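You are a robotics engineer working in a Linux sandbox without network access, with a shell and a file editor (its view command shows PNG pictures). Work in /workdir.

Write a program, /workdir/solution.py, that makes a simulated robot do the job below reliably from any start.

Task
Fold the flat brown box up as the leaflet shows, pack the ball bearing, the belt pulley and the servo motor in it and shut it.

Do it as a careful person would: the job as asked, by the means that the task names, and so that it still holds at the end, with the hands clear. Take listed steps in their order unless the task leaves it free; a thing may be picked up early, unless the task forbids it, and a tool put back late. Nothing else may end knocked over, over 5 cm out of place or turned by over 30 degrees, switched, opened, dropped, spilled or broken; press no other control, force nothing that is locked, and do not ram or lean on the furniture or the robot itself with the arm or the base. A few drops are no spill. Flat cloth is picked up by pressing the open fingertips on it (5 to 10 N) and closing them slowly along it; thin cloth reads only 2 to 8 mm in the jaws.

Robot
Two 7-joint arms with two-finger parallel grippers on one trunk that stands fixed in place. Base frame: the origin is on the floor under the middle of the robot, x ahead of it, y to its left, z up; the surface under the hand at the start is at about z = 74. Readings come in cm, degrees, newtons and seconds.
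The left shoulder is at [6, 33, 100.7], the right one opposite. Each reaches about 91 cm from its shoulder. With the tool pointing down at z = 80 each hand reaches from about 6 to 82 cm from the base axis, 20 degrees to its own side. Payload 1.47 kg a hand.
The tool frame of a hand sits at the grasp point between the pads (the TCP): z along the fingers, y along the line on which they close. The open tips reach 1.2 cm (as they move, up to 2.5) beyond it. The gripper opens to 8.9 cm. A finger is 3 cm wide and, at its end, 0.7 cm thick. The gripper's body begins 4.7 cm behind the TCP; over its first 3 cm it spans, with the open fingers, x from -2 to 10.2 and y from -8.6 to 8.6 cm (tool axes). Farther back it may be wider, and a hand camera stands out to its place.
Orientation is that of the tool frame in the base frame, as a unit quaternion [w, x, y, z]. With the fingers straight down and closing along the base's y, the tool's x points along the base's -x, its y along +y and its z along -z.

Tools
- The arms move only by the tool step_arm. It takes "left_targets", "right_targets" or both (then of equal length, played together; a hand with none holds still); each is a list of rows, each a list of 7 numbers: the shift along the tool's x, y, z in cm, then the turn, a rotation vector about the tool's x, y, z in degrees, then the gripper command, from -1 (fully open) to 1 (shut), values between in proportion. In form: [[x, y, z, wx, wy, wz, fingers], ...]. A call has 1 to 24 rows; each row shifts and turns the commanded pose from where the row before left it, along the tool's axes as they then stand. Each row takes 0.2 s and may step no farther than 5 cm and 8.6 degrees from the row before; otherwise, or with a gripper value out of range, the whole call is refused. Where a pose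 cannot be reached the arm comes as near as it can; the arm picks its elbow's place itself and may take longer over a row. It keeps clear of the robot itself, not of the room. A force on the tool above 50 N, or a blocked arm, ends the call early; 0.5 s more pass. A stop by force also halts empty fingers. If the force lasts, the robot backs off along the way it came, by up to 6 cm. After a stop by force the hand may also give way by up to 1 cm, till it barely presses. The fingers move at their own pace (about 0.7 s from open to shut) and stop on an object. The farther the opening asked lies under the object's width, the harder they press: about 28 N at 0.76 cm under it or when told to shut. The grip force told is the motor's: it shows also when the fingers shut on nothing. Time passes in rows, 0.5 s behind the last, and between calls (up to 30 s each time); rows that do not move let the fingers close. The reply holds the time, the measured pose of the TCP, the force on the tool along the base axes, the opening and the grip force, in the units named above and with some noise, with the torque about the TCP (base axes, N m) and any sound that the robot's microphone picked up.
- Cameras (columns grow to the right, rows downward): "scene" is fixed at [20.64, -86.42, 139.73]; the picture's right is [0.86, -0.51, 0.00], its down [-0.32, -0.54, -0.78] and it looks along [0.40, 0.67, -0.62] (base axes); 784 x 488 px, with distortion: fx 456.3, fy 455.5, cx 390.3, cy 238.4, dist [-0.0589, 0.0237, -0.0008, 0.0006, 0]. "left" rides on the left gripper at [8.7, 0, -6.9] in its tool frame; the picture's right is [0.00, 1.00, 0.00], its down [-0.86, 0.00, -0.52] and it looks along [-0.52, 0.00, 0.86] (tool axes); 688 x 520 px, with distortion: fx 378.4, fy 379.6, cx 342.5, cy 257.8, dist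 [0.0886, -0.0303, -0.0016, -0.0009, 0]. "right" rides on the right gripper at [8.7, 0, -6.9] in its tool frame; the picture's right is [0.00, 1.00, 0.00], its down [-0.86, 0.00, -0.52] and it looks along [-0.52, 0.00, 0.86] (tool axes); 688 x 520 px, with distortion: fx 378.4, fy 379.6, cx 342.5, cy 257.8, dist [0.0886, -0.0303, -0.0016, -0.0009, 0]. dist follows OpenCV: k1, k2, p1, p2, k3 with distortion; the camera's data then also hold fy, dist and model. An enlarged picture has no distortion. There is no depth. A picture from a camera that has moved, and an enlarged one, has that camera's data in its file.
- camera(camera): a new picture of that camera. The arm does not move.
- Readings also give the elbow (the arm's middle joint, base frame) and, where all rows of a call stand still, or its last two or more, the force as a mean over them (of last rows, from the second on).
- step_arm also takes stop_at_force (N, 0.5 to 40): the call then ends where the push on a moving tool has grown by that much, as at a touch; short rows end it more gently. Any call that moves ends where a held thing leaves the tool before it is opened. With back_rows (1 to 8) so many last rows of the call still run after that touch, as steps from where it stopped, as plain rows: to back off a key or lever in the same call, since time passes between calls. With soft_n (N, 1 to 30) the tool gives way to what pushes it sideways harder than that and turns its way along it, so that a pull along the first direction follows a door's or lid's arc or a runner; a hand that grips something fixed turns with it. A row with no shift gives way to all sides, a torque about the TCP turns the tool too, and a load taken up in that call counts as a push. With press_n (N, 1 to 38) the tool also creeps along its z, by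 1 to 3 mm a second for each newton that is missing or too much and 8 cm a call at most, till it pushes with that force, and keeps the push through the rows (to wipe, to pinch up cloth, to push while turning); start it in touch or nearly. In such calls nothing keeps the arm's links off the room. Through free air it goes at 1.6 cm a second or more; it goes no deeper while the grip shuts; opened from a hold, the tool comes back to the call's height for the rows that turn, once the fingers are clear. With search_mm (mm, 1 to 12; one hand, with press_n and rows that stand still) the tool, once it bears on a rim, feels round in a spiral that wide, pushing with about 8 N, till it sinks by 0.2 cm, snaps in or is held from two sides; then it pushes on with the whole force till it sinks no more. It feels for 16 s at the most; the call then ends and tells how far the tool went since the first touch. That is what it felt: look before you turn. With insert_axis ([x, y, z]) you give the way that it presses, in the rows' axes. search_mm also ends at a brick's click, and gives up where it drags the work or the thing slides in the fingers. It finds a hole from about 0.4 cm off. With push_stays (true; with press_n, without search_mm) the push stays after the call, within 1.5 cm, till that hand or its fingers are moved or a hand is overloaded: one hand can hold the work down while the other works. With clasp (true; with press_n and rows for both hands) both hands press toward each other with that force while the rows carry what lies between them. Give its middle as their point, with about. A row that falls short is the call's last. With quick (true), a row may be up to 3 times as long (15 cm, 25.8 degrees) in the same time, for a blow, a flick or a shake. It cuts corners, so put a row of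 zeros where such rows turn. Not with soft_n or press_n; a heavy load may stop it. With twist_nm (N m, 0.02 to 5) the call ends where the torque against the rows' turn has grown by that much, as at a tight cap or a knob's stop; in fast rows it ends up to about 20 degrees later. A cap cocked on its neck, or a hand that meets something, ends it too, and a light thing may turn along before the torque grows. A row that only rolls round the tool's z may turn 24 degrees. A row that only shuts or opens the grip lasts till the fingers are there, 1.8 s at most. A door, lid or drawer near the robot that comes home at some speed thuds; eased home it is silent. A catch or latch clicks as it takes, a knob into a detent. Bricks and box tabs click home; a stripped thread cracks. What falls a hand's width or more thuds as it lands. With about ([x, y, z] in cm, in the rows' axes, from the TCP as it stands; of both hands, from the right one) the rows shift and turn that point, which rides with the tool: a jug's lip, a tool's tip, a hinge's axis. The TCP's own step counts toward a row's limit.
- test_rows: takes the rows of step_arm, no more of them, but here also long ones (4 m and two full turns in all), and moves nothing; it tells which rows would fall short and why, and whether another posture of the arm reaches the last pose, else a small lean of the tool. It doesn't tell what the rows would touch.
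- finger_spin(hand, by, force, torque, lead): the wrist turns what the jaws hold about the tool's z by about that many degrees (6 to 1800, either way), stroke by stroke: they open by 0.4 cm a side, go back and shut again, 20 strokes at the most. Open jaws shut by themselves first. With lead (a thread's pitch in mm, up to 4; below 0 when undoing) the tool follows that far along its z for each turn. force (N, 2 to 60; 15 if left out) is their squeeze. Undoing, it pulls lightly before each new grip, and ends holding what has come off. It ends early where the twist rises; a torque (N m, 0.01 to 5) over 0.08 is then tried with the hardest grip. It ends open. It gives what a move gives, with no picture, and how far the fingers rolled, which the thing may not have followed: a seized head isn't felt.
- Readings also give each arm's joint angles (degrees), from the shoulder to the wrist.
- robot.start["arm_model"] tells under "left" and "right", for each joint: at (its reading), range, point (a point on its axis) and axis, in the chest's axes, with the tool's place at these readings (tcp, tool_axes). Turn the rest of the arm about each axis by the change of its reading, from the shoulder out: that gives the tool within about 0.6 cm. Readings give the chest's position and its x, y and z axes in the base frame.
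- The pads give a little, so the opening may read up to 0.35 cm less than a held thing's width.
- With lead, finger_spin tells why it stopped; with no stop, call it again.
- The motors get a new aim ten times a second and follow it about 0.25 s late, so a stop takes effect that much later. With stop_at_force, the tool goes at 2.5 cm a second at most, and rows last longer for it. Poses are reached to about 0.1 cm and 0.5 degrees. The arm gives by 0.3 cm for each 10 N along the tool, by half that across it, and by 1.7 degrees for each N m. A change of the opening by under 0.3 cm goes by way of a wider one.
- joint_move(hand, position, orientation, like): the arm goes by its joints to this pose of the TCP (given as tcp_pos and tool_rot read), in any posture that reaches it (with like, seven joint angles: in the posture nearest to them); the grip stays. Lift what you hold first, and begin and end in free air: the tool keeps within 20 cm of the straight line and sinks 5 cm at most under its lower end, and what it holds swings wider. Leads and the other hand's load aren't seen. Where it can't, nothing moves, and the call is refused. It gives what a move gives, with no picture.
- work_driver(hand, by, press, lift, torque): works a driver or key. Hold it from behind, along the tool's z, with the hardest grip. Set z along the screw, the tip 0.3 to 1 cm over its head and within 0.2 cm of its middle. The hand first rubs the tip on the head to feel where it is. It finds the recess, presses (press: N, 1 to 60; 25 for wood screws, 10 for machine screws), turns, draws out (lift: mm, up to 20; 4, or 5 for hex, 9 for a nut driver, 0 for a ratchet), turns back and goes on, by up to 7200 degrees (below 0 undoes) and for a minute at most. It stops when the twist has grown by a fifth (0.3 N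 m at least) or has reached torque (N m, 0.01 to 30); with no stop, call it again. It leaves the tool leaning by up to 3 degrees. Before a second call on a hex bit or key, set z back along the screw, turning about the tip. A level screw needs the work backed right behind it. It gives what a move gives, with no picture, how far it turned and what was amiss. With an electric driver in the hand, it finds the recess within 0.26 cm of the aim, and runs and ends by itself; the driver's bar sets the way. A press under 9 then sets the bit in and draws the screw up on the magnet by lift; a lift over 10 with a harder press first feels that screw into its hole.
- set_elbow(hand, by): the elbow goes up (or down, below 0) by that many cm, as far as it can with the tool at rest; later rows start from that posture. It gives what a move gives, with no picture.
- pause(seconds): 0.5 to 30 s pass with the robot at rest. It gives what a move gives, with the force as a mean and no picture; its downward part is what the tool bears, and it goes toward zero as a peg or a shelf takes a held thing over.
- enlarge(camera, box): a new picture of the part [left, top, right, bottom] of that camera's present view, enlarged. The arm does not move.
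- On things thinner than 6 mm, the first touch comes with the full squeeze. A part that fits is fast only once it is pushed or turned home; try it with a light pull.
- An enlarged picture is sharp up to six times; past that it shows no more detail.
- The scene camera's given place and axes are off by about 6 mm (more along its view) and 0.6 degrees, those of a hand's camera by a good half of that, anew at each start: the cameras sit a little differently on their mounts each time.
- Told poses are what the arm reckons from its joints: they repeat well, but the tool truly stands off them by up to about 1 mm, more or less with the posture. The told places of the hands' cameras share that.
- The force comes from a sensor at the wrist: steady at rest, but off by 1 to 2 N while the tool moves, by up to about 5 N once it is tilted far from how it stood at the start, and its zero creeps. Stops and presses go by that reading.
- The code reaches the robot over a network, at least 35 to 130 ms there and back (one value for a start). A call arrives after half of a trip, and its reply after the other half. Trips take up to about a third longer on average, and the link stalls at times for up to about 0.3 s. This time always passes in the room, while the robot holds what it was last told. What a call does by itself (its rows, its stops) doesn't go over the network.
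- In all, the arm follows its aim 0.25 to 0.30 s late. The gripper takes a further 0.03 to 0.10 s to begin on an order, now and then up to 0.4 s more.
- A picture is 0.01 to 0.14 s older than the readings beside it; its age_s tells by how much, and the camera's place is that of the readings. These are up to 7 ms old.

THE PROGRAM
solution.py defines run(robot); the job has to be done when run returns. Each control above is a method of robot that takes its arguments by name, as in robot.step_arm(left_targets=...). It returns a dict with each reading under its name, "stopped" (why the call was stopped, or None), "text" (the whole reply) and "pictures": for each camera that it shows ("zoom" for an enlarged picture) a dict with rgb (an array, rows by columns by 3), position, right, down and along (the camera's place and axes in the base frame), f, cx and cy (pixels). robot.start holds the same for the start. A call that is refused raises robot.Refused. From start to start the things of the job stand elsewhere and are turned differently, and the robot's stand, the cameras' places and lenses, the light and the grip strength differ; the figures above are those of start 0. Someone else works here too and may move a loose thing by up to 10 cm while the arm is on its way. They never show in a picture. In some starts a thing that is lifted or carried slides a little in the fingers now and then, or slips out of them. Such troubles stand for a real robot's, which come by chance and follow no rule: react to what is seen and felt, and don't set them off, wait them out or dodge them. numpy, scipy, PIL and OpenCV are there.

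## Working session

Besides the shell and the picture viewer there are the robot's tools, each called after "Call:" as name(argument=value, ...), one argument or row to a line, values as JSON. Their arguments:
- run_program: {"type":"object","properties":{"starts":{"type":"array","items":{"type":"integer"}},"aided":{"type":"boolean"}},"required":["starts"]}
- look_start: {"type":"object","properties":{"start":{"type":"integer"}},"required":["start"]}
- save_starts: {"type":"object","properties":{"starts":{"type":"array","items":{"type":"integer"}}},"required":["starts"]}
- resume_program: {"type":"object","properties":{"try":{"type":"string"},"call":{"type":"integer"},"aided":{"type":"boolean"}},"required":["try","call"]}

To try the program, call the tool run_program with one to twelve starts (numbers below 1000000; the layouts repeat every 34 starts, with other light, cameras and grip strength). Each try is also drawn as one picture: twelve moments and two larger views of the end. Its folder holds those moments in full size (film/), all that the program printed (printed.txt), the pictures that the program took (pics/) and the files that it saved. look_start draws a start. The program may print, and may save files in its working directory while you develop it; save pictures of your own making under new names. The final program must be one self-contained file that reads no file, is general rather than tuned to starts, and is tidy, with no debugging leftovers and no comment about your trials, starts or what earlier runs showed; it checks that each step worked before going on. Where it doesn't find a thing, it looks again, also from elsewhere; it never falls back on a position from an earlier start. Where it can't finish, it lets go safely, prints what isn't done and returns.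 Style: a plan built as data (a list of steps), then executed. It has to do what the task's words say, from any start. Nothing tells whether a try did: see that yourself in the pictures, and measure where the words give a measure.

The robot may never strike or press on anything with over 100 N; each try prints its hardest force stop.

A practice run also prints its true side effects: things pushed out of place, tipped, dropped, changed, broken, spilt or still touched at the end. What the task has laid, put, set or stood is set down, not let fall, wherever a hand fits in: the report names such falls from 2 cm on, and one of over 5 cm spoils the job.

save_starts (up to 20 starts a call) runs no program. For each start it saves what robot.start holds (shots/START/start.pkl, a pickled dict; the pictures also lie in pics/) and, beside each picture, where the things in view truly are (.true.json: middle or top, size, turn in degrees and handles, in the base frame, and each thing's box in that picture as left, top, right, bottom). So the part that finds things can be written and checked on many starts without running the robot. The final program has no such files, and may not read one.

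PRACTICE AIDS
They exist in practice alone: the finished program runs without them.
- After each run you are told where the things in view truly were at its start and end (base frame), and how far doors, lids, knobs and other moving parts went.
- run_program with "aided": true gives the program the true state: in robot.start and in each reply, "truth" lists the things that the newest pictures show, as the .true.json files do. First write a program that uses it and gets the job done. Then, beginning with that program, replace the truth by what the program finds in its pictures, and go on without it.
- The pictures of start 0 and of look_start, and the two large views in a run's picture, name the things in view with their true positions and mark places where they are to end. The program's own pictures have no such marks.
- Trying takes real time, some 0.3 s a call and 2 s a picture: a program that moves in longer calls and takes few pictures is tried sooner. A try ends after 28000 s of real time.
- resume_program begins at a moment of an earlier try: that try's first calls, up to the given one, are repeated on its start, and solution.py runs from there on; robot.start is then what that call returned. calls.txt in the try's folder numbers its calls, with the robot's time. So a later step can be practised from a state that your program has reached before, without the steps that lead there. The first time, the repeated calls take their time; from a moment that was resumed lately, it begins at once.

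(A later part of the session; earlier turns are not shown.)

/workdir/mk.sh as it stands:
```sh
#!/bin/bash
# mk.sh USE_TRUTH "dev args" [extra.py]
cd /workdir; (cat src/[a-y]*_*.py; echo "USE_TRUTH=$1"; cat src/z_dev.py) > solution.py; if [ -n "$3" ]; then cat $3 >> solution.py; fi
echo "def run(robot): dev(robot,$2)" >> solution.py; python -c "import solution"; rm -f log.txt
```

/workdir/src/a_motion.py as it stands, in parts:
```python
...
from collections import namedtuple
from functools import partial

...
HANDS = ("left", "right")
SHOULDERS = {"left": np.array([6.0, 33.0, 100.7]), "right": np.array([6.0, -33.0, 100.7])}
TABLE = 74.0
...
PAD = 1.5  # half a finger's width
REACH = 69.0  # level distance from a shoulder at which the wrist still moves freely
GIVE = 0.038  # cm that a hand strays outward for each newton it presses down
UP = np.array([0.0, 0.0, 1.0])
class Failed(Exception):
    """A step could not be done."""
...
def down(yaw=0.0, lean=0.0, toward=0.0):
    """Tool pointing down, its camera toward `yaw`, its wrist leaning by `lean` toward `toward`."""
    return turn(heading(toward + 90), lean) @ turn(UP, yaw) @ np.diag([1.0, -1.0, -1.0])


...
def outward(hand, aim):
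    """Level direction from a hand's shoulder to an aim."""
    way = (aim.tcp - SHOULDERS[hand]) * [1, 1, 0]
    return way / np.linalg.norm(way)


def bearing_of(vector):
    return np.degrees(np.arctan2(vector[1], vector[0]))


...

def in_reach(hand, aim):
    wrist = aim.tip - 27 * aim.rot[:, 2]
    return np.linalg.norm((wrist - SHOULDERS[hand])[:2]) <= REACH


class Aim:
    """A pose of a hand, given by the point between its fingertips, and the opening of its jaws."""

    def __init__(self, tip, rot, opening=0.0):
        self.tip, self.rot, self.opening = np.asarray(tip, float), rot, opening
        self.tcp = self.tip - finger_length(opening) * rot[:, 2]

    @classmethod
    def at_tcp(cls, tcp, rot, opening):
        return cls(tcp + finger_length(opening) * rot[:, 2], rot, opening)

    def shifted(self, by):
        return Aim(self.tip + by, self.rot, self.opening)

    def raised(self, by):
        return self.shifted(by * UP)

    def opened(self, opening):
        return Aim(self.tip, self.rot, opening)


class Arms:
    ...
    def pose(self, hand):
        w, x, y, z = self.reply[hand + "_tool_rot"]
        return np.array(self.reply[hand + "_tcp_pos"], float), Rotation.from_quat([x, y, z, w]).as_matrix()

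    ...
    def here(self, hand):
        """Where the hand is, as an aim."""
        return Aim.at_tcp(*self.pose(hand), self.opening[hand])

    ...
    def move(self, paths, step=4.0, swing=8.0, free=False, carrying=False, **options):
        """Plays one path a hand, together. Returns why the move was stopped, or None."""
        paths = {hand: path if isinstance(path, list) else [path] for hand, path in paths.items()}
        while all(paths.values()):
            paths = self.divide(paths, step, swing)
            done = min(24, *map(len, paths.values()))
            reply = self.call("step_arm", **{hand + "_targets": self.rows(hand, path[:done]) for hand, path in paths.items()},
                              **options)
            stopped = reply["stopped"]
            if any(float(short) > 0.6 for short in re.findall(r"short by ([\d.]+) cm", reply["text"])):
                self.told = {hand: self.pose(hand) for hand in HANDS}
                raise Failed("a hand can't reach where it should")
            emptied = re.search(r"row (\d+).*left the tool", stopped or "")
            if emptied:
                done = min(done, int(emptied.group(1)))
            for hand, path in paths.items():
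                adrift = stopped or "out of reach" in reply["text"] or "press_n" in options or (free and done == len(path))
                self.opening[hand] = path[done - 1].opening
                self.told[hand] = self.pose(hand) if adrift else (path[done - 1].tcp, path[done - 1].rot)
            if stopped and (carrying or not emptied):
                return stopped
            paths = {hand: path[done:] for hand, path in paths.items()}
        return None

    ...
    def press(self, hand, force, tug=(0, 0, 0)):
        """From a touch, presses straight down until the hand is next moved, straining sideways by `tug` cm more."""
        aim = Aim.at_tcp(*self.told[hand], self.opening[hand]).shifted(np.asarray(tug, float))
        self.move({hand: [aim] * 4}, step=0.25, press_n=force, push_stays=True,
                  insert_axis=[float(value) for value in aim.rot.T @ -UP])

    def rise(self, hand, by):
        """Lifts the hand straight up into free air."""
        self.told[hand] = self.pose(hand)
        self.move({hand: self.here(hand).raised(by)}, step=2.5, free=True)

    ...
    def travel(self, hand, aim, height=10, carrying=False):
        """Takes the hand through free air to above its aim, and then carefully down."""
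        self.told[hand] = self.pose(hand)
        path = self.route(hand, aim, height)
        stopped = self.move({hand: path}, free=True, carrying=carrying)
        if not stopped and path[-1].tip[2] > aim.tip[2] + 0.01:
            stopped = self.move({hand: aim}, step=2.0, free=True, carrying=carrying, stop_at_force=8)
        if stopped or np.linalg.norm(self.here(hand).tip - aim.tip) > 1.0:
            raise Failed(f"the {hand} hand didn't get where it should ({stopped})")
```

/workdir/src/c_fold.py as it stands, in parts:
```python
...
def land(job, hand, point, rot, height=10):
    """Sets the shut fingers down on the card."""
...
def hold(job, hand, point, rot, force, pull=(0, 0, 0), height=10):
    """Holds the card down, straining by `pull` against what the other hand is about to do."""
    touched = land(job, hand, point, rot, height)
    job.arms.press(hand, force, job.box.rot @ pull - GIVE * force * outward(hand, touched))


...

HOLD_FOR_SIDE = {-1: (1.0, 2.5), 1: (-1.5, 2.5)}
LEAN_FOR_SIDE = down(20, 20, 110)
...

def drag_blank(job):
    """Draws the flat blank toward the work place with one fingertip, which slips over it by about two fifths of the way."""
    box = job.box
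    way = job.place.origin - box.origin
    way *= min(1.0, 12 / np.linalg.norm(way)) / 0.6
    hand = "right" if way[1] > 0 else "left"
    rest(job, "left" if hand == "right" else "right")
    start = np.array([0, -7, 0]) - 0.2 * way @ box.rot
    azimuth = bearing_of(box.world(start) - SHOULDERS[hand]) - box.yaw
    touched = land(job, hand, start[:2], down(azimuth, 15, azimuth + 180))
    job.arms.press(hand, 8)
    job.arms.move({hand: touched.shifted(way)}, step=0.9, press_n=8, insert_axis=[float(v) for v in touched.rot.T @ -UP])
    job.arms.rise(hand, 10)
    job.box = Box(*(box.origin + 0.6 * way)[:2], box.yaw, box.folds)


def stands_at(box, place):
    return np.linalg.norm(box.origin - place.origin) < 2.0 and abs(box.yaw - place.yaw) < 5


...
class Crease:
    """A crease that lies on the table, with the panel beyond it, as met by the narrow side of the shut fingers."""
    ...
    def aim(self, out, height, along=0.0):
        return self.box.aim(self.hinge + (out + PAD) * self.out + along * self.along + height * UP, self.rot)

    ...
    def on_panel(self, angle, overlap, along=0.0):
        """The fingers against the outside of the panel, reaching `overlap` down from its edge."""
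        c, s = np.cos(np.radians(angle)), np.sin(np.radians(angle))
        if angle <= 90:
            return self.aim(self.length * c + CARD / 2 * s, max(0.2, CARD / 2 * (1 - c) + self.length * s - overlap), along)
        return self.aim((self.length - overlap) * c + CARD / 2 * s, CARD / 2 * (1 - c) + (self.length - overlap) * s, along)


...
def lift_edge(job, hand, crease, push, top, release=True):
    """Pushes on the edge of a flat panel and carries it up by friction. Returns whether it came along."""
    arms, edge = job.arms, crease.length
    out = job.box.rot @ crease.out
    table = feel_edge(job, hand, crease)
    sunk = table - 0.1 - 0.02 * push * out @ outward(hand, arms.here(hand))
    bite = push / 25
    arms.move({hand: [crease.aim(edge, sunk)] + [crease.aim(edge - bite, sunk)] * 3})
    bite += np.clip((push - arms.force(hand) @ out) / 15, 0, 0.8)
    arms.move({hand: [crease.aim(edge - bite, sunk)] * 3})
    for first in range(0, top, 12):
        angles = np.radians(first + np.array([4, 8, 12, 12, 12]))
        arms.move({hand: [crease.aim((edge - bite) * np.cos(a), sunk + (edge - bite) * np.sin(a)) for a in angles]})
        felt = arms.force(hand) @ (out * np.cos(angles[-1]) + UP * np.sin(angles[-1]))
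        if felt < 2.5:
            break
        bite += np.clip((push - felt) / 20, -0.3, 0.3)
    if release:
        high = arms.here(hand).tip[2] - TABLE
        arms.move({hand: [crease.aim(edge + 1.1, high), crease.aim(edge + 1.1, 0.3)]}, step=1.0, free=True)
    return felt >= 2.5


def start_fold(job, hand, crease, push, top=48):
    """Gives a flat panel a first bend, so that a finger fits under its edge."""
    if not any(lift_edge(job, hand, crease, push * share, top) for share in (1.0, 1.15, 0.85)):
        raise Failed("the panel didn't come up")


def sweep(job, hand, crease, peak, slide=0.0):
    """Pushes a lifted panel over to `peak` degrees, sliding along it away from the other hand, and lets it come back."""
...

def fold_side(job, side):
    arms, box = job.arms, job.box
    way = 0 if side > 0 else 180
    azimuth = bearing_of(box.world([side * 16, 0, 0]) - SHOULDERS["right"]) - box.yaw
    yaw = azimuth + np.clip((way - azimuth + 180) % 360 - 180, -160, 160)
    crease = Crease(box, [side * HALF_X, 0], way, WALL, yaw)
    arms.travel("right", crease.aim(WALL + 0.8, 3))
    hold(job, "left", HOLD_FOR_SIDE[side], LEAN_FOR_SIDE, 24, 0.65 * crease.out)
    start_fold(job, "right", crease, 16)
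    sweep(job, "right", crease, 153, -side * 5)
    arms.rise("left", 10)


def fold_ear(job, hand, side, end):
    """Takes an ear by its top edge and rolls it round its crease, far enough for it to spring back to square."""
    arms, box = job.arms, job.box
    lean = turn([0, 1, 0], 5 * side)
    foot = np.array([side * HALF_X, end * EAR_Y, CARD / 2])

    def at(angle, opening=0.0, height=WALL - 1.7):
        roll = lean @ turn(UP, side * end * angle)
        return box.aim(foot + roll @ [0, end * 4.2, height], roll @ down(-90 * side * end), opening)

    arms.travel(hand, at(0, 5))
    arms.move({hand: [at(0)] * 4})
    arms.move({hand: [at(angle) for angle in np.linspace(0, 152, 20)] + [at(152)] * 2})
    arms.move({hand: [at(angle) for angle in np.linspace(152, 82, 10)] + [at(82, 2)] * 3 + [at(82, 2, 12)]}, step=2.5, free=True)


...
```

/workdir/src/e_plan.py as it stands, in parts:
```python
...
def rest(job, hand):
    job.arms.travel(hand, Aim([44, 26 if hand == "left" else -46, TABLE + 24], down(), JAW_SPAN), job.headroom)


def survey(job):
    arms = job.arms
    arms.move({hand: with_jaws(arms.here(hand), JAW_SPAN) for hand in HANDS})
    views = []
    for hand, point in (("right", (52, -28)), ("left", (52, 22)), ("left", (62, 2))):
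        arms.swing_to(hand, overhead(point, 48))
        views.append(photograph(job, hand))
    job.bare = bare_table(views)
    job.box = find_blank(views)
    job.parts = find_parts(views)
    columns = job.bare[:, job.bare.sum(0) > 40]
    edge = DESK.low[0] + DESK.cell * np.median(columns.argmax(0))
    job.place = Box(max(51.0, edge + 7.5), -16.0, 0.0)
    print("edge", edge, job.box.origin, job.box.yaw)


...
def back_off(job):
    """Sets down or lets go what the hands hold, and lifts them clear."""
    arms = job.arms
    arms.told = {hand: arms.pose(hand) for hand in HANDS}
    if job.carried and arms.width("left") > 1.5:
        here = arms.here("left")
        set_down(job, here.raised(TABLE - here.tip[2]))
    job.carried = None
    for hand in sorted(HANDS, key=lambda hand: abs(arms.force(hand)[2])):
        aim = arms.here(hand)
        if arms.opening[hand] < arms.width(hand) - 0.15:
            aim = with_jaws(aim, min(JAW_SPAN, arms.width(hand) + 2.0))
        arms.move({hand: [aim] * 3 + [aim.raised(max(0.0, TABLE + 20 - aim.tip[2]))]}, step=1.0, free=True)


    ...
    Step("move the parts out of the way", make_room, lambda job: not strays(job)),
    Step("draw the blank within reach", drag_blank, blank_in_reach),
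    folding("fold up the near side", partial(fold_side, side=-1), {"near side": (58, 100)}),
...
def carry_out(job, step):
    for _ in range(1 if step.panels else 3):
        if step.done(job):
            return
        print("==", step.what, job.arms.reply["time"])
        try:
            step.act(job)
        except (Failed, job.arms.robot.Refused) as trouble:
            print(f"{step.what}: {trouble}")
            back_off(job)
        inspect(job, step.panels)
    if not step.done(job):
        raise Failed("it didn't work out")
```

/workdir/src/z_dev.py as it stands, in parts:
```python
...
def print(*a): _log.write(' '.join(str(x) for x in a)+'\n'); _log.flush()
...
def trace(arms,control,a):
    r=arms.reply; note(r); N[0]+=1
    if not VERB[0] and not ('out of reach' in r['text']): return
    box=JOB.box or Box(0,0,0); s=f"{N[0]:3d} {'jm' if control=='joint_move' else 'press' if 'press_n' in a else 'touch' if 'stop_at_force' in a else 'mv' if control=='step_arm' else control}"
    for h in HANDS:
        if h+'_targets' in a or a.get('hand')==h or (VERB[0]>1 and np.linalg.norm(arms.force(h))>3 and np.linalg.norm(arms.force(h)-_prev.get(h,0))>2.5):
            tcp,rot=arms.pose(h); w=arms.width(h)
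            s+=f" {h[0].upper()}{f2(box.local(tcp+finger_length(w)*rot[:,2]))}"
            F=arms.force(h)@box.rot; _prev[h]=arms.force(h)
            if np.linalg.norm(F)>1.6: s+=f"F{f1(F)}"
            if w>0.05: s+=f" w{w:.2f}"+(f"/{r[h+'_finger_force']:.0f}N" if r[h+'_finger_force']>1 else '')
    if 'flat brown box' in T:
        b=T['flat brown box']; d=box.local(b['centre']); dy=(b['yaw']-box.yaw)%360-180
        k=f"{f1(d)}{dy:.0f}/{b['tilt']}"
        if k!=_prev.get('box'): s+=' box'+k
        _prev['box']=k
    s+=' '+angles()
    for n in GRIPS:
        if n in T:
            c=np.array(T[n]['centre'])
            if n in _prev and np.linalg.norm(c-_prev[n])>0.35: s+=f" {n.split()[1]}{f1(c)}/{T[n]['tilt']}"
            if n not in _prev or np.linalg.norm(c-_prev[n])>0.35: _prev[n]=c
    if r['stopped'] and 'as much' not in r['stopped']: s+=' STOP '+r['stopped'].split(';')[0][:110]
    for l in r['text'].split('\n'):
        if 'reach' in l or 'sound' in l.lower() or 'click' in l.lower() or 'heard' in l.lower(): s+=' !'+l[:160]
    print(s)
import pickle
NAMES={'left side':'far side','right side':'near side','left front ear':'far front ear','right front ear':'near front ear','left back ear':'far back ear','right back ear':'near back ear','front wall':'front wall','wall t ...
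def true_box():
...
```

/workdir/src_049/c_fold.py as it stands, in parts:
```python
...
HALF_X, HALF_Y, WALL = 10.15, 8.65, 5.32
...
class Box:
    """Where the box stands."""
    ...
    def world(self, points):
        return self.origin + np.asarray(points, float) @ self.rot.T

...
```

```bash
cd /workdir; cat runs/055*/log.txt | cut -c1-330
```

```text
time: 46.0
left_tcp_pos: [52.03, -1.44, 76.57]
left_tool_rot: [0.186, 0.944, 0.265, 0.062]
left_wrist_force: [7.9, -1.5, 23.3]
left_mean force: [7.9, -1.41, 23.28]
left_still pressing with: 24
left_wrist_torque: [-0.24, -0.1, 0.14]
left_width: 0.0
left_finger_force: 22.6
left_joint angles: [32.2, 29.6, 6.0, 121.7, 30.2, 8.5, 39.2]
left_elbow: [21.79, 22.4, 123.59]
right_tcp_pos: [35.89, -8.11, 77.83]
right_tool_rot: [-0.014, -0.1, 0.995, -0.006]
right_wrist_force: [-15.7, -3.2, -0.5]
right_mean force: [-15.63, -3.11, -0.42]
right_wrist_torque: [-0.08, 0.39, 0.0]
right_width: 0.0
right_finger_force: 22.3
right_joint angles: [35.9, 7.3, 3.7, 144.2, -0.2, 30.2, -151.8]
right_elbow: [13.0, -27.5, 129.1]
right joints allow a turn about the tool's z of: [330.0, -20.0]
chest position: [-0.06, 0.0, 100.7]
chest axes: [[1.0, 0.0, 0.0006], [0.0, 1.0, 0.0001], [-0.0006, -0.0001, 1.0]]
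  1 mv L[0.97 2.72 0.32]F[6.7 0.0 24.6] R[-14.75 0.10 2.00] box[0.6 0.2 0.1]1/0 
[32.4, 29.4, 5.7, 121.9, 30.0, 8.7, 39.3] [35.7, 7.0, 3.1, 144.3, -1.3, 26.8, -150.6] [21.7, 22.39, 123.71] [13.0, -27.72, 129.09] [7.0, 1.1, 23.3] [-0.17, -0.1, 0.1] None
  2 mv R[-14.64 0.09 2.21] box[0.5 0.2 0.1]1/0 
[32.4, 29.4, 5.7, 121.9, 30.0, 8.7, 39.3] [35.6, 6.8, 3.1, 144.1, -1.2, 27.2, -150.8] [21.7, 22.39, 123.71] [12.9, -27.71, 129.19] [7.0, 1.1, 23.4] [-0.17, -0.1, 0.09] None
  3 mv R[-14.58 0.14 2.44] 
[32.4, 29.4, 5.7, 121.9, 30.0, 8.7, 39.3] [35.6, 6.5, 3.1, 143.9, -1.2, 27.6, -150.8] [21.7, 22.39, 123.71] [12.81, -27.8, 129.2] [7.1, 1.1, 23.4] [-0.17, -0.08, 0.09] None
  4 mv R[-14.46 0.10 2.63] 
[32.4, 29.4, 5.7, 121.9, 30.0, 8.7, 39.3] [35.5, 6.3, 3.1, 143.7, -1.1, 28.1, -150.9] [21.7, 22.39, 123.71] [12.7, -27.91, 129.2] [7.0, 1.2, 23.4] [-0.17, -0.08, 0.08] None
  5 mv R[-14.32 0.04 2.85] 
[32.4, 29.4, 5.7, 121.9, 30.0, 8.7, 39.3] [35.4, 6.1, 3.1, 143.4, -1.1, 28.5, -151.1] [21.7, 22.39, 123.71] [12.61, -27.91, 129.31] [7.0, 1.3, 23.5] [-0.19, -0.07, 0.07] None
  6 mv R[-14.26 0.13 2.95] 
[32.4, 29.4, 5.7, 121.9, 30.0, 8.8, 39.3] [35.4, 6.1, 3.1, 143.2, -1.1, 28.8, -151.1] [21.7, 22.39, 123.71] [12.61, -27.99, 129.29] [6.8, 1.4, 23.6] [-0.19, -0.09, 0.08] None
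```

```bash
cd /workdir; python - <<'E'
s=open('src/c_fold.py').read()
a=s.index('HOLD_FOR_SIDE = '); b=s.index('def stands_at')
s=s[:a]+'''def drag_blank(job):
    """Draws the flat blank toward the work place with one fingertip, which slips over it by about two fifths of the way."""
    box = job.box
    way = job.place.origin - box.origin
    way *= min(1.0, 12 / np.linalg.norm(way)) / 0.6
    start = np.array([0, -7, 0]) - 0.2 * way @ box.rot
    hand, idle = sorted(HANDS, key=lambda hand: np.linalg.norm(box.world(start) - SHOULDERS[hand]))
    azimuth = bearing_of(box.world(start) - SHOULDERS[hand]) - box.yaw
    rest(job, idle)
    touched = land(job, hand, start[:2], down(azimuth, 25, azimuth + 180))
    job.arms.press(hand, 8)
    job.arms.move({hand: touched.shifted(way)}, step=0.9, press_n=8, insert_axis=[float(v) for v in touched.rot.T @ -UP])
    job.arms.rise(hand, 10)
    job.box = Box(*(box.origin + 0.6 * way)[:2], box.yaw, box.folds)


'''+s[b:]
a=s.index('def fold_side'); b=s.index('def fold_ear(')
s=s[:a]+'''Roles = namedtuple("Roles", "worker holder crease slide point rot")


def roles_for_side(box, side):
    """Which hand folds a side and which holds the floor, so that both reach and the arms stay apart; None if they can't."""
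    way, choices = 0 if side > 0 else 180, []
    for worker, holder, flip in (("right", "left", 1), ("left", "right", -1)):
        azimuth = bearing_of(box.world([side * 16, 0, 0]) - SHOULDERS[worker]) - box.yaw
        crease = Crease(box, [side * HALF_X, 0], way, WALL, azimuth + np.clip((way - azimuth + 180) % 360 - 180, -160, 160))
        roles = Roles(worker, holder, crease, -5 * side * flip, (-0.25 - 1.25 * side, 2.5 * flip), down(20 * flip, 20, 110 * flip))
        holding = box.aim([*roles.point, 0], roles.rot)
        working = crease.aim(WALL + 0.8, 0), crease.on_panel(153, 1.2, roles.slide)
        gap = min(arm_gap({worker: aim, holder: holding}) for aim in working)
        if gap > 12 and in_reach(holder, holding) and all(in_reach(worker, aim) for aim in working):
            choices.append((min(gap, 14), worker == "right", roles))
    return max(choices)[2] if choices else None


def fold_side(job, side):
    arms, roles = job.arms, roles_for_side(job.box, side)
    if roles is None:
        raise Failed("the side is out of reach")
    if roles.holder == "right":
        arms.travel("right", job.box.aim([0, -14, 12], roles.rot))
    arms.travel(roles.worker, roles.crease.aim(WALL + 0.8, 3))
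    hold(job, roles.holder, roles.point, roles.rot, 24, 0.65 * roles.crease.out)
    start_fold(job, roles.worker, roles.crease, 16)
    sweep(job, roles.worker, roles.crease, 153, roles.slide)
    arms.rise(roles.holder, 10)


'''+s[b:]
s=s.replace('''    arms.move({hand: [crease.aim(edge, sunk)] + [crease.aim(edge - bite, sunk)] * 3})
''','''    arms.move({hand: [crease.aim(edge + 0.2, table + 0.05)] + [crease.aim(edge + 0.15, table - 0.08)] * 2
               + [crease.aim(edge - bite / 2, (table - 0.1 + sunk) / 2)] + [crease.aim(edge - bite, sunk)] * 3})
''')
open('src/c_fold.py','w').write(s)
s=open('src/a_motion.py').read()
a=s.index('def in_reach'); b=s.index('class Aim:')
s=s[:a]+'''def arm_line(hand, aim):
    """Points along an arm as seen from above, from its shoulder to its wrist."""
    return np.linspace(SHOULDERS[hand], aim.tip - 27 * aim.rot[:, 2], 30)[:, :2]


def in_reach(hand, aim):
    line = arm_line(hand, aim)
    return np.linalg.norm(line[-1] - line[0]) <= REACH


def arm_gap(aims):
    """How near the two arms come to each other, as seen from above."""
    left, right = (arm_line(hand, aims[hand]) for hand in HANDS)
    return np.linalg.norm(left[:, None] - right, axis=-1).min()


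'''+s[b:]
s=s.replace('''            if stopped and (carrying or not emptied):
                return stopped
''','''            if stopped and not emptied and "stop_at_force" in options and "limit" not in stopped:
                return stopped
            if stopped and (carrying or not emptied):
                self.told = {hand: self.pose(hand) for hand in HANDS}
                raise Failed(stopped)
''').replace('Returns why the move was stopped, or None.','Returns the stop by touch, if one was asked for and came.')
s=s.replace('''        stopped = self.move({hand: path}, free=True, carrying=carrying)
        if not stopped and path[-1].tip[2] > aim.tip[2] + 0.01:
            stopped = self.move({hand: aim}, step=2.0, free=True, carrying=carrying, stop_at_force=8)
        if stopped or np.linalg.norm(self.here(hand).tip - aim.tip) > 1.0:
            raise Failed(f"the {hand} hand didn't get where it should ({stopped})")
''','''        self.move({hand: path}, free=True, carrying=carrying)
        lower = path[-1].tip[2] > aim.tip[2] + 0.01
        if lower and self.move({hand: aim}, step=2.0, free=True, carrying=carrying, stop_at_force=8):
            raise Failed(f"the {hand} hand met something on its way down")
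''')
open('src/a_motion.py','w').write(s)
s=open('src/e_plan.py').read()
s=s.replace('drag_blank, blank_in_reach)','drag_blank, lambda job: roles_for_side(job.box, -1) is not None)')
s=s.replace('range(1 if step.panels else 3)','range(1 if len(step.panels) > 1 else 3)')
s=s.replace('''        arms.move({hand: [aim] * 3 + [aim.raised(max(0.0, TABLE + 20 - aim.tip[2]))]}, step=1.0, free=True)
''','''        with suppress(Failed):
            arms.move({hand: [aim] * 3 + [aim.raised(max(0.0, TABLE + 14 - aim.tip[2]))]}, step=1.0, free=True)
    with suppress(Failed):
        arms.move({hand: arms.here(hand).shifted(-10 * outward(hand, arms.here(hand)) + 6 * UP) for hand in HANDS}, free=True)
''')
open('src/e_plan.py','w').write(s)
s=open('src/z_dev.py').read()
s=s.replace("    print(s)\n","    print(s)\n    if r['stopped'] and 'limit' in r['stopped']: print(r['text'])\n")
open('src/z_dev.py','w').write(s)
E
sed -i 's/^from functools import partial/from contextlib import suppress\nfrom functools import partial/' src/a_motion.py
grep -h 'touch\|STOP' runs/053_start26/log.txt | grep -c STOP; ./mk.sh 1 ""; python - <<'E'
from solution import *
import builtins
L=[(58.8,-23.9,-29),(55.8,-27.1,4),(52.3,-8.1,-7),(48.8,6.3,-40),(57.1,-11.5,-4),(49.1,-13.9,27),(62.6,-17.9,-21),(58.9,-12.3,-16),(55.5,-14.2,-17),(61.6,-28.5,-11),(48,-6.3,-15),(61.7,-14.3,12),(61,-13.4,30),(55.6,-9.2,19),(61.7,-18.1,-4),(55,-31.3,15),(56.2,-25.4,11),(56.3,-11.8,6),(52.5,-12.3,-5),(55.6,-11.2,-10),(52.1,-4.9,11),(65.5,-15.4,-18),(48.6,-11.9,-21),(57.1,-11.9,-21),(59.2,-23.4,-8),(60.9,4.2,-36),(63.7,-32.7,-25),(51,-12.5,4),(47.3,-15.9,-10),(55.5,-12.7,-22),(59,-8.6,-28),(60.5,-13,10),(58.4,-24.6,22),(51.9,-5.7,2)]
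builtins.print([(i,(r:=roles_for_side(Box(*l),-1)) and r.worker[0]) for i,l in enumerate(L)])
builtins.print([(r:=roles_for_side(Box(x,-16,0),1)) and r.worker[0] for x in (49,51,53,55,55.5,57)])
builtins.print([(r:=roles_for_side(Box(x,-16,y),-1)) and r.worker[0] for x in (51,55.5) for y in range(-50,51,10)])
E
rm log.txt
```

```text
1
[(0, 'l'), (1, 'r'), (2, 'r'), (3, 'l'), (4, 'r'), (5, 'r'), (6, 'l'), (7, 'r'), (8, 'r'), (9, None), (10, 'r'), (11, 'r'), (12, 'r'), (13, 'r'), (14, 'r'), (15, None), (16, 'r'), (17, 'r'), (18, 'r'), (19, 'r'), (20, 'r'), (21, 'l'), (22, 'r'), (23, 'r'), (24, 'l'), (25, 'l'), (26, None), (27, 'r'), (28, 'r'), (29, 'r'), (30, 'l'), (31, 'r'), (32, 'r'), (33, 'r')]
['r', 'r', 'r', 'r', None, None]
['l', 'l', 'l', 'r', 'r', 'r', 'r', 'r', 'r', 'r', 'r', 'l', 'l', 'l', 'r', 'r', 'r', 'r', 'r', 'r', 'r', 'r']
```

```bash
cd /workdir; sed -i 's/Box(max(51.0, edge + 7.5), -16.0, 0.0)/Box(np.clip(edge + 7.5, 51.0, 54.5), -17.0, 0.0)/' src/e_plan.py; sed -i 's/^REACH = 69.0/REACH = 69.5/' src/a_motion.py; ./mk.sh 1 ""; cat > sm <<'E'
#!/bin/bash
# sm RUN : one-paragraph summary of each start of a run
for d in /workdir/runs/$1*/; do echo "--- $(basename $d)"; grep -v '^ *[0-9]* \|^==\|^left\|^right\|^chest\|^time\|^edge\|^$' $d/log.txt | cut -c1-260; grep -h 'out of reach\|STOP' $d/log.txt | grep '^ *[0-9]' | grep -v 'w8.*left the tool' | cut -c1-250; done
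E
chmod +x sm
```

```text
(no output)
```

Call:
run_program(
  starts=[3,21,12,20],
  aided=true,
)

```text
start 3: the program ran to its end; ended at 196 s after 89 calls; force stops 0; side effects: none; picture: runs/056_start3/film.png
truly, at the start (base frame, cm): flat brown box middle [48.8, 6.3, 74.1], turned 140.0 degrees; ball bearing middle [71.7, 21.0, 74.9], turned -12.0 degrees; flat brown box inside top [48.7, 6.2, 74.3], turned 140.0 degrees; belt pulley middle [46.1, 30.3, 74.9], turned -75.0 degrees; servo motor middle [38.4, 26.1, 74.9], turned -154.0 degrees; flat brown box lid middle [34.7, -10.7, 74.1], turned to -0.0 degrees (shut 90.0, open 0.0); flat brown box back wall middle [41.6, -2.4, 74.1], turned to -0.0 degrees (shut 90.0, open 0.0); flat brown box left lid wing middle [43.6, -18.5, 74.1], turned to 0.0 degrees (shut 90.0, open 0.0); flat brown box right front ear middle [46.2, 23.2, 74.1], turned to 0.0 degrees (shut 90.0, open 0.0); flat brown box left back ear middle [51.5, -10.5, 74.1], turned to 0.0 degrees (shut 90.0, open 0.0); flat brown box right lid wing middle [25.5, -3.5, 74.1], turned to 0.0 degrees (shut 90.0, open 0.0); flat brown box right back ear middle [31.8, 5.8, 74.1], turned to 0.0 degrees (shut 90.0, open 0.0); flat brown box lid flap middle [28.1, -18.7, 74.1], turned to 0.0 degrees (shut 90.0, open 0.0); flat brown box right side middle [39.0, 14.5, 74.1], turned to 0.0 degrees (shut 90.0, open 0.0); flat brown box left side middle [58.7, -1.8, 74.1], turned to -0.0 degrees (shut 90.0, open 0.0); flat brown box front wall middle [56.1, 15.1, 74.1], turned to -0.0 degrees (shut 90.0, open 0.0)
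truly, at the end (base frame, cm): flat brown box middle [50.7, -12.3, 74.1], turned 170.0 degrees; ball bearing middle [71.7, 21.0, 74.9], turned -12.0 degrees; flat brown box inside top [50.7, -12.5, 74.3], turned 170.0 degrees; belt pulley middle [62.5, 29.0, 74.9], turned -78.0 degrees; servo motor middle [38.4, 26.1, 74.9], turned -154.0 degrees; flat brown box right side middle [40.0, -10.4, 76.7], turned to 73.4 degrees (shut 90.0, open 0.0); flat brown box right back ear middle [37.7, -21.4, 76.6], turned to -7.0 degrees (shut 90.0, open 0.0); flat brown box right front ear middle [41.6, 0.7, 76.6], turned to -7.1 degrees (shut 90.0, open 0.0); flat brown box back wall middle [48.8, -23.5, 74.1], turned to -0.0 degrees (shut 90.0, open 0.0); flat brown box right lid wing middle [35.2, -32.4, 74.2], turned to 0.0 degrees (shut 90.0, open 0.0); flat brown box front wall middle [52.7, -1.2, 74.2], turned to 0.1 degrees (shut 90.0, open 0.0); flat brown box wall top middle [53.2, 1.8, 74.2], turned to -0.0 degrees (shut 90.0, open 0.0); flat brown box lid middle [46.9, -34.1, 74.1], turned to 0.0 degrees (shut 90.0, open 0.0); flat brown box inner wall middle [53.7, 4.7, 74.2], turned to -0.0 degrees (shut 90.0, open 0.0); flat brown box left side middle [63.4, -14.6, 74.2], turned to 0.2 degrees (shut 90.0, open 0.0); flat brown box left back ear middle [61.4, -25.6, 74.2], turned to 0.5 degrees (shut 90.0, open 0.0)
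truly, parts that move: flat brown box lid turns from 90 (shut) to 0 (open) degrees: -0 at the start, -0.3 to -0 on the way, 0 at the end; flat brown box back wall turns from 90 (shut) to 0 (open) degrees: -0 at the start, -0 to 0.2 on the way, -0 at the end; flat brown box left lid wing turns from 90 (shut) to 0 (open) degrees: 0 at the start, 0 to 0 on the way, 0 at the end; flat brown box right front ear turns from 90 (shut) to 0 (open) degrees: 0 at the start, -20.3 to 0 on the way, -7.1 at the end; flat brown box left back ear turns from 90 (shut) to 0 (open) degrees: 0 at the start, 0 to 0.5 on the way, 0.5 at the end; flat brown box right lid wing turns from 90 (shut) to 0 (open) degrees: 0 at the start, 0 to 0 on the way, 0 at the end; flat brown box right back ear turns from 90 (shut) to 0 (open) degrees: 0 at the start, -20.3 to 0.1 on the way, -7 at the end; flat brown box lid flap turns from 90 (shut) to 0 (open) degrees: 0 at the start, 0 to 0 on the way, 0 at the end

start 21: the program ran to its end; ended at 243 s after 114 calls; force stops 3, the hardest at 50 N; side effects: none; picture: runs/056_start21/film.png
truly, at the start (base frame, cm): flat brown box middle [65.5, -15.4, 74.1], turned 162.0 degrees; ball bearing middle [62.2, 8.6, 74.9], turned 17.0 degrees; flat brown box inside top [65.5, -15.5, 74.3], turned 162.0 degrees; belt pulley middle [69.8, 11.7, 74.9], turned 42.0 degrees; servo motor middle [53.3, 11.2, 74.9], turned 61.0 degrees; flat brown box right back ear middle [49.9, -22.2, 74.1], turned to 0.0 degrees (shut 90.0, open 0.0); flat brown box right side middle [53.3, -11.5, 74.1], turned to 0.0 degrees (shut 90.0, open 0.0); flat brown box right lid wing middle [47.5, -33.2, 74.1], turned to 0.0 degrees (shut 90.0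, open 0.0); flat brown box right front ear middle [56.7, -0.8, 74.1], turned to -0.0 degrees (shut 90.0, open 0.0); flat brown box back wall middle [62.1, -26.2, 74.1], turned to -0.0 degrees (shut 90.0, open 0.0); flat brown box lid middle [58.8, -36.5, 74.1], turned to 0.0 degrees (shut 90.0, open 0.0); flat brown box inner wall middle [70.8, 1.1, 74.1], turned to -0.0 degrees (shut 90.0, open 0.0); flat brown box wall top middle [69.9, -1.7, 74.1], turned to -0.0 degrees (shut 90.0, open 0.0); flat brown box front wall middle [69.0, -4.6, 74.1], turned to -0.0 degrees (shut 90.0, open 0.0); flat brown box lid flap middle [55.6, -46.3, 74.1], turned to 0.0 degrees (shut 90.0, open 0.0)
truly, at the end (base frame, cm): flat brown box middle [66.7, -16.6, 74.1], turned 161.0 degrees; ball bearing middle [61.4, 16.5, 74.9], turned 17.0 degrees; flat brown box inside top [66.6, -16.8, 74.3], turned 161.0 degrees; belt pulley middle [69.8, 11.7, 74.9], turned 42.0 degrees; servo motor middle [52.9, 19.5, 74.9], turned 61.0 degrees; flat brown box back wall middle [63.1, -27.4, 74.2], turned to 0.0 degrees (shut 90.0, open 0.0); flat brown box right side middle [54.5, -12.6, 74.2], turned to 0.9 degrees (shut 90.0, open 0.0); flat brown box right back ear middle [51.0, -23.2, 74.2], turned to 0.3 degrees (shut 90.0, open 0.0); flat brown box front wall middle [70.3, -5.9, 74.2], turned to 0.2 degrees (shut 90.0, open 0.0); flat brown box left side middle [78.8, -20.7, 74.2], turned to 0.3 degrees (shut 90.0, open 0.0); flat brown box left back ear middle [75.2, -31.4, 74.2], turned to 0.5 degrees (shut 90.0, open 0.0); flat brown box lid middle [59.6, -37.6, 74.2], turned to -0.0 degrees (shut 90.0, open 0.0); flat brown box right front ear middle [58.1, -1.9, 74.2], turned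 to 0.0 degrees (shut 90.0, open 0.0); flat brown box wall top middle [71.2, -3.1, 74.2], turned to -0.1 degrees (shut 90.0, open 0.0); flat brown box right lid wing middle [48.4, -34.2, 74.2], turned to 0.0 degrees (shut 90.0, open 0.0); flat brown box inner wall middle [72.1, -0.3, 74.2], turned to 0.0 degrees (shut 90.0, open 0.0)
truly, parts that move: flat brown box right back ear turns from 90 (shut) to 0 (open) degrees: 0 at the start, 0 to 0.3 on the way, 0.3 at the end; flat brown box right side turns from 90 (shut) to 0 (open) degrees: 0 at the start, 0 to 13.9 on the way, 0.9 at the end; flat brown box right lid wing turns from 90 (shut) to 0 (open) degrees: 0 at the start, 0 to 0 on the way, 0 at the end; flat brown box right front ear turns from 90 (shut) to 0 (open) degrees: -0 at the start, -0 to -0 on the way, 0 at the end; flat brown box back wall turns from 90 (shut) to 0 (open) degrees: -0 at the start, -0 to 0.1 on the way, 0 at the end; flat brown box lid turns from 90 (shut) to 0 (open) degrees: 0 at the start, -0.1 to 0 on the way, -0 at the end; flat brown box inner wall turns from 90 (shut) to 0 (open) degrees: -0 at the start, -0 to -0 on the way, 0 at the end; flat brown box wall top turns from 90 (shut) to 0 (open) degrees: -0 at the start, -0.1 to -0 on the way, -0.1 at the end

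start 12: the program ran to its end; ended at 407 s after 175 calls; force stops 0; side effects: none; picture: runs/056_start12/film.png
truly, at the start (base frame, cm): flat brown box middle [61.0, -13.4, 74.1], turned -150.0 degrees; ball bearing middle [52.6, 11.0, 74.9], turned 67.0 degrees; flat brown box inside top [61.1, -13.5, 74.3], turned -150.0 degrees; belt pulley middle [58.7, 18.4, 74.9], turned -75.0 degrees; servo motor middle [75.7, 24.2, 74.9], turned 61.0 degrees; flat brown box right front ear middle [44.2, -10.2, 74.1], turned to -0.0 degrees (shut 90.0, open 0.0); flat brown box right side middle [49.9, -19.9, 74.1], turned to 0.0 degrees (shut 90.0, open 0.0); blue plug middle [67.6, 52.6, 74.7], turned -93.0 degrees; flat brown box right back ear middle [55.6, -29.6, 74.1], turned to 0.0 degrees (shut 90.0, open 0.0); flat brown box front wall middle [55.2, -3.6, 74.1], turned to -0.0 degrees (shut 90.0, open 0.0); flat brown box wall top middle [53.7, -1.1, 74.1], turned to -0.0 degrees (shut 90.0, open 0.0); flat brown box inner wall middle [52.2, 1.5, 74.1], turned to -0.0 degrees (shut 90.0, open 0.0); flat brown box back wall middle [66.7, -23.2, 74.1], turned to -0.0 degrees (shut 90.0, open 0.0); flat brown box left front ear middle [66.3, 2.8, 74.1], turned to -0.0 degrees (shut 90.0, open 0.0); flat brown box right lid wing middle [62.2, -38.7, 74.1], turned to 0.0 degrees (shut 90.0, open 0.0)
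truly, at the end (base frame, cm): flat brown box middle [51.8, -18.1, 74.2], turned 171.0 degrees; ball bearing middle [48.0, 17.0, 74.9], turned 67.0 degrees; flat brown box inside top [51.8, -18.3, 74.3], turned 171.0 degrees; belt pulley middle [58.7, 18.4, 74.9], turned -75.0 degrees; servo motor middle [67.7, 23.9, 74.9], turned 61.0 degrees; flat brown box right back ear middle [39.6, -25.3, 78.0], turned to 78.0 degrees (shut 90.0, open 0.0); flat brown box left back ear middle [58.6, -28.2, 77.6], turned to 78.8 degrees (shut 90.0, open 0.0); flat brown box back wall middle [50.1, -29.3, 74.2], turned to -0.0 degrees (shut 90.0, open 0.0); flat brown box right side middle [39.5, -16.3, 75.5], turned to 30.3 degrees (shut 90.0, open 0.0); flat brown box left side middle [62.6, -19.8, 76.7], turned to 71.7 degrees (shut 90.0, open 0.0); flat brown box right front ear middle [42.3, -7.6, 77.9], turned to 76.0 degrees (shut 90.0, open 0.0); flat brown box left front ear middle [61.3, -10.6, 77.6], turned to 79.0 degrees (shut 90.0, open 0.0); flat brown box inner wall middle [54.0, -3.6, 79.3], turned to 3.6 degrees (shut 90.0, open 0.0); flat brown box front wall middle [53.4, -7.2, 75.2], turned to 23.7 degrees (shut 90.0, open 0.0); flat brown box wall top middle [53.8, -4.6, 76.6], turned to 41.7 degrees (shut 90.0, open 0.0); flat brown box lid middle [48.5, -40.0, 74.1], turned to 0.0 degrees (shut 90.0, open 0.0)
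truly, parts that move: flat brown box right front ear turns from 90 (shut) to 0 (open) degrees: -0 at the start, -14.8 to 151.5 on the way, 76 at the end; flat brown box right side turns from 90 (shut) to 0 (open) degrees: 0 at the start, 0 to 142.4 on the way, 30.3 at the end; flat brown box right back ear turns from 90 (shut) to 0 (open) degrees: 0 at the start, -14.8 to 152.1 on the way, 78 at the end; flat brown box front wall turns from 90 (shut) to 0 (open) degrees: -0 at the start, -0.1 to 61 on the way, 23.7 at the end; flat brown box wall top turns from 90 (shut) to 0 (open) degrees: -0 at the start, -0 to 99.8 on the way, 41.7 at the end; flat brown box inner wall turns from 90 (shut) to 0 (open) degrees: -0 at the start, -0 to 18.7 on the way, 3.6 at the end; flat brown box back wall turns from 90 (shut) to 0 (open) degrees: -0 at the start, -1.6 to 5.6 on the way, -0 at the end; flat brown box left front ear turns from 90 (shut) to 0 (open) degrees: -0 at the start, -7.9 to 151.4 on the way, 79 at the end

start 20: the program ran to its end; ended at 722 s after 306 calls; force stops 0; side effects: none; picture: runs/056_start20/film.png
truly, at the start (base frame, cm): flat brown box middle [52.1, -4.9, 74.1], turned -169.0 degrees; ball bearing middle [45.6, 31.4, 74.9], turned -138.0 degrees; flat brown box inside top [52.1, -5.0, 74.3], turned -169.0 degrees; belt pulley middle [61.4, 25.9, 74.9], turned -3.0 degrees; servo motor middle [42.8, 21.8, 74.9], turned -125.0 degrees; flat brown box right side middle [39.5, -7.3, 74.1], turned to 0.0 degrees (shut 90.0, open 0.0); flat brown box right back ear middle [41.6, -18.3, 74.1], turned to 0.0 degrees (shut 90.0, open 0.0); flat brown box back wall middle [54.2, -16.0, 74.1], turned to -0.0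 degrees (shut 90.0, open 0.0); flat brown box right front ear middle [37.4, 3.7, 74.1], turned to -0.0 degrees (shut 90.0, open 0.0); flat brown box front wall middle [49.9, 6.3, 74.1], turned to -0.0 degrees (shut 90.0, open 0.0); flat brown box right lid wing middle [44.8, -29.2, 74.1], turned to 0.0 degrees (shut 90.0, open 0.0); flat brown box lid middle [56.3, -26.6, 74.1], turned to 0.0 degrees (shut 90.0, open 0.0); flat brown box wall top middle [49.3, 9.2, 74.1], turned to -0.0 degrees (shut 90.0, open 0.0); flat brown box left side middle [64.7, -2.4, 74.1], turned to 0.0 degrees (shut 90.0, open 0.0); flat brown box left back ear middle [66.8, -13.5, 74.1], turned to 0.0 degrees (shut 90.0, open 0.0); flat brown box inner wall middle [48.8, 12.1, 74.1], turned to -0.0 degrees (shut 90.0, open 0.0)
truly, at the end (base frame, cm): flat brown box middle [51.4, -6.0, 74.1], turned 178.0 degrees; servo motor middle [57.2, -5.1, 75.2], turned -92.0 degrees; flat brown box lid middle [51.4, -6.5, 79.3], turned to 90.9 degrees (shut 90.0, open 0.0); flat brown box back wall middle [51.2, -14.7, 76.8], turned to 90.1 degrees (shut 90.0, open 0.0); flat brown box wall top middle [51.6, 2.3, 79.5], turned to 79.5 degrees (shut 90.0, open 0.0); flat brown box right lid wing middle [41.7, -5.9, 77.2], turned to 90.3 degrees (shut 90.0, open 0.0); flat brown box right side middle [41.2, -5.7, 76.8], turned to 89.3 degrees (shut 90.0, open 0.0); flat brown box left lid wing middle [61.1, -6.5, 77.2], turned to 89.9 degrees (shut 90.0, open 0.0); flat brown box lid flap middle [51.6, 1.6, 77.0], turned to 89.4 degrees (shut 90.0, open 0.0); flat brown box inner wall middle [51.6, 2.0, 77.0], turned to 99.6 degrees (shut 90.0, open 0.0); flat brown box left side middle [61.6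, -6.3, 76.8], turned to 89.3 degrees (shut 90.0, open 0.0); flat brown box front wall middle [51.6, 2.7, 76.8], turned to 89.6 degrees (shut 90.0, open 0.0); box leaflet middle [84.4, -11.2, 87.3], turned -94.0 degrees; blue plug middle [57.6, 57.6, 74.7], turned -93.0 degrees
truly, parts that move: flat brown box right side turns from 90 (shut) to 0 (open) degrees: 0 at the start, 0 to 142.8 on the way, 89.3 at the end; flat brown box right back ear turns from 90 (shut) to 0 (open) degrees: 0 at the start, -16.3 to 152.2 on the way, 89.7 at the end; flat brown box back wall turns from 90 (shut) to 0 (open) degrees: -0 at the start, -0.5 to 90.5 on the way, 90.1 at the end; flat brown box right front ear turns from 90 (shut) to 0 (open) degrees: -0 at the start, -16.4 to 151.1 on the way, 89.6 at the end; flat brown box front wall turns from 90 (shut) to 0 (open) degrees: -0 at the start, -0.1 to 90.5 on the way, 89.6 at the end; flat brown box right lid wing turns from 90 (shut) to 0 (open) degrees: 0 at the start, 0 to 172 on the way, 90.3 at the end; flat brown box lid turns from 90 (shut) to 0 (open) degrees: 0 at the start, -0.1 to 90.9 on the way, 90.9 at the end; flat brown box wall top turns from 90 (shut) to 0 (open) degrees: -0 at the start, -0 to 96.6 on the way, 79.5 at the end
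```

```bash
cd /workdir; ./sm 056
```

```text
--- 056_start12
FAILED 8 roll the front wall over the ears and lock it it didn't work out
END Sf=72 Sn=30 Eff=79 Efn=76 Ebf=79 Ebn=78 FW=24 WT=42 IW=4 Wf=1 {'ball bearing': '[-9.2 34.1 0.9]', 'belt pulley': '[1.1 37.1 0.9]', 'servo motor': '[9.1 44.0 0.9]'}
--- 056_start20
END Sf=89 Sn=89 Eff=90 Efn=90 Ebf=90 Ebn=90 FW=90 WT=80 IW=100 BW=90 LID=91 Wf=90 Wn=90 FL=89 {'ball bearing': '[-5.6 1.0 1.2]', 'belt pulley': '[0.0 -1.3 1.2]', 'servo motor': '[5.8 1.1 1.2]'}
140 mv L[-5.40 7.04 1.60]F[1.7 -0.9 1.0] w3.81/1N box[-0.1 0.2 0.1]0/0 Sn=90 Efn=90 FW=89 WT=96 IW=45 STOP stopped in row 3 (left hand): the held thing left the tool
--- 056_start21
stops so far: 1, the hardest at 50 N
stopped in row 3 (right hand): the force on the tool passed its limit at 50 N (the readings are from after the stop); the commanded pose is now the measured one
fold up the near side: stopped in row 3 (right hand): the force on the tool passed its limit at 50 N (the readings are from after the stop); the commanded pose is now the measured one
stops so far: 2, the hardest at 50 N
stopped in row 3 (right hand): the force on the tool passed its limit at 50 N (the readings are from after the stop); the commanded pose is now the measured one
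fold up the near side: stopped in row 3 (right hand): the force on the tool passed its limit at 50 N (the readings are from after the stop); the commanded pose is now the measured one
stops so far: 3, the hardest at 50 N
stopped in row 3 (right hand): the force on the tool passed its limit at 50 N (the readings are from after the stop); the commanded pose is now the measured one
fold up the near side: stopped in row 3 (right hand): the force on the tool passed its limit at 50 N (the readings are from after the stop); the commanded pose is now the measured one
FAILED 2 fold up the near side it didn't work out
END Sn=1 {'ball bearing': '[-15.8 29.6 0.9]', 'belt pulley': '[-6.3 27.8 0.9]', 'servo motor': '[-24.8 29.6 0.9]'}
 47 mv L[-16.38 -0.17 1.67]F[0.9 -0.4 1.5] R[0.87 -2.60 0.45]F[-1.5 0.8 4.5] w1.40 box[0.2 -0.3 0.1]0/0 Sn=0 STOP stopped in row 3 (right hand): the force on the tool passed its limit at 50 N (the readings are from after the
 72 mv L[-16.49 -0.09 1.47] R[0.89 -2.64 0.37]F[-0.8 1.6 3.2] box[0.3 -0.1 0.1]0/0 Sn=0 STOP stopped in row 3 (right hand): the force on the tool passed its limit at 50 N (the readings are from after the
107 mv L[-16.30 -0.10 0.62] box[0.8 -0.3 0.1]-1/0 Sn=1 STOP stopped in row 3 (right hand): the force on the tool passed its limit at 50 N (the readings are from after the
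--- 056_start3
move the parts out of the way: the belt pulley isn't between the jaws
slide the blank to the work place: a hand can't reach where it should
FAILED 3 slide the blank to the work place a hand can't reach where it should
END Sn=73 Efn=-7 Ebn=-7 {'ball bearing': '[7.3 26.5 0.9]', 'belt pulley': '[-4.9 26.5 0.9]', 'servo motor': '[-21.2 8.5 0.9]'}
 84 mv R[5.87 -20.45 3.46]F[0.8 0.7 3.8] w0.28/24N box[13.2 -12.5 0.2]31/0  !right hand out of reach, approached as far as the arm can: row 20 (row 20: joint 7 at its end (1 is at the shoulder); short by 1.2 cm and 3.0 degrees)
 89 mv R[1.47 -23.76 21.25] w8.88  !right hand out of reach, approached as far as the arm can: row 5 (row 5: joint 2, 7 at its end (1 is at the shoulder); short by 0.8 cm and 3.0 degrees)
```

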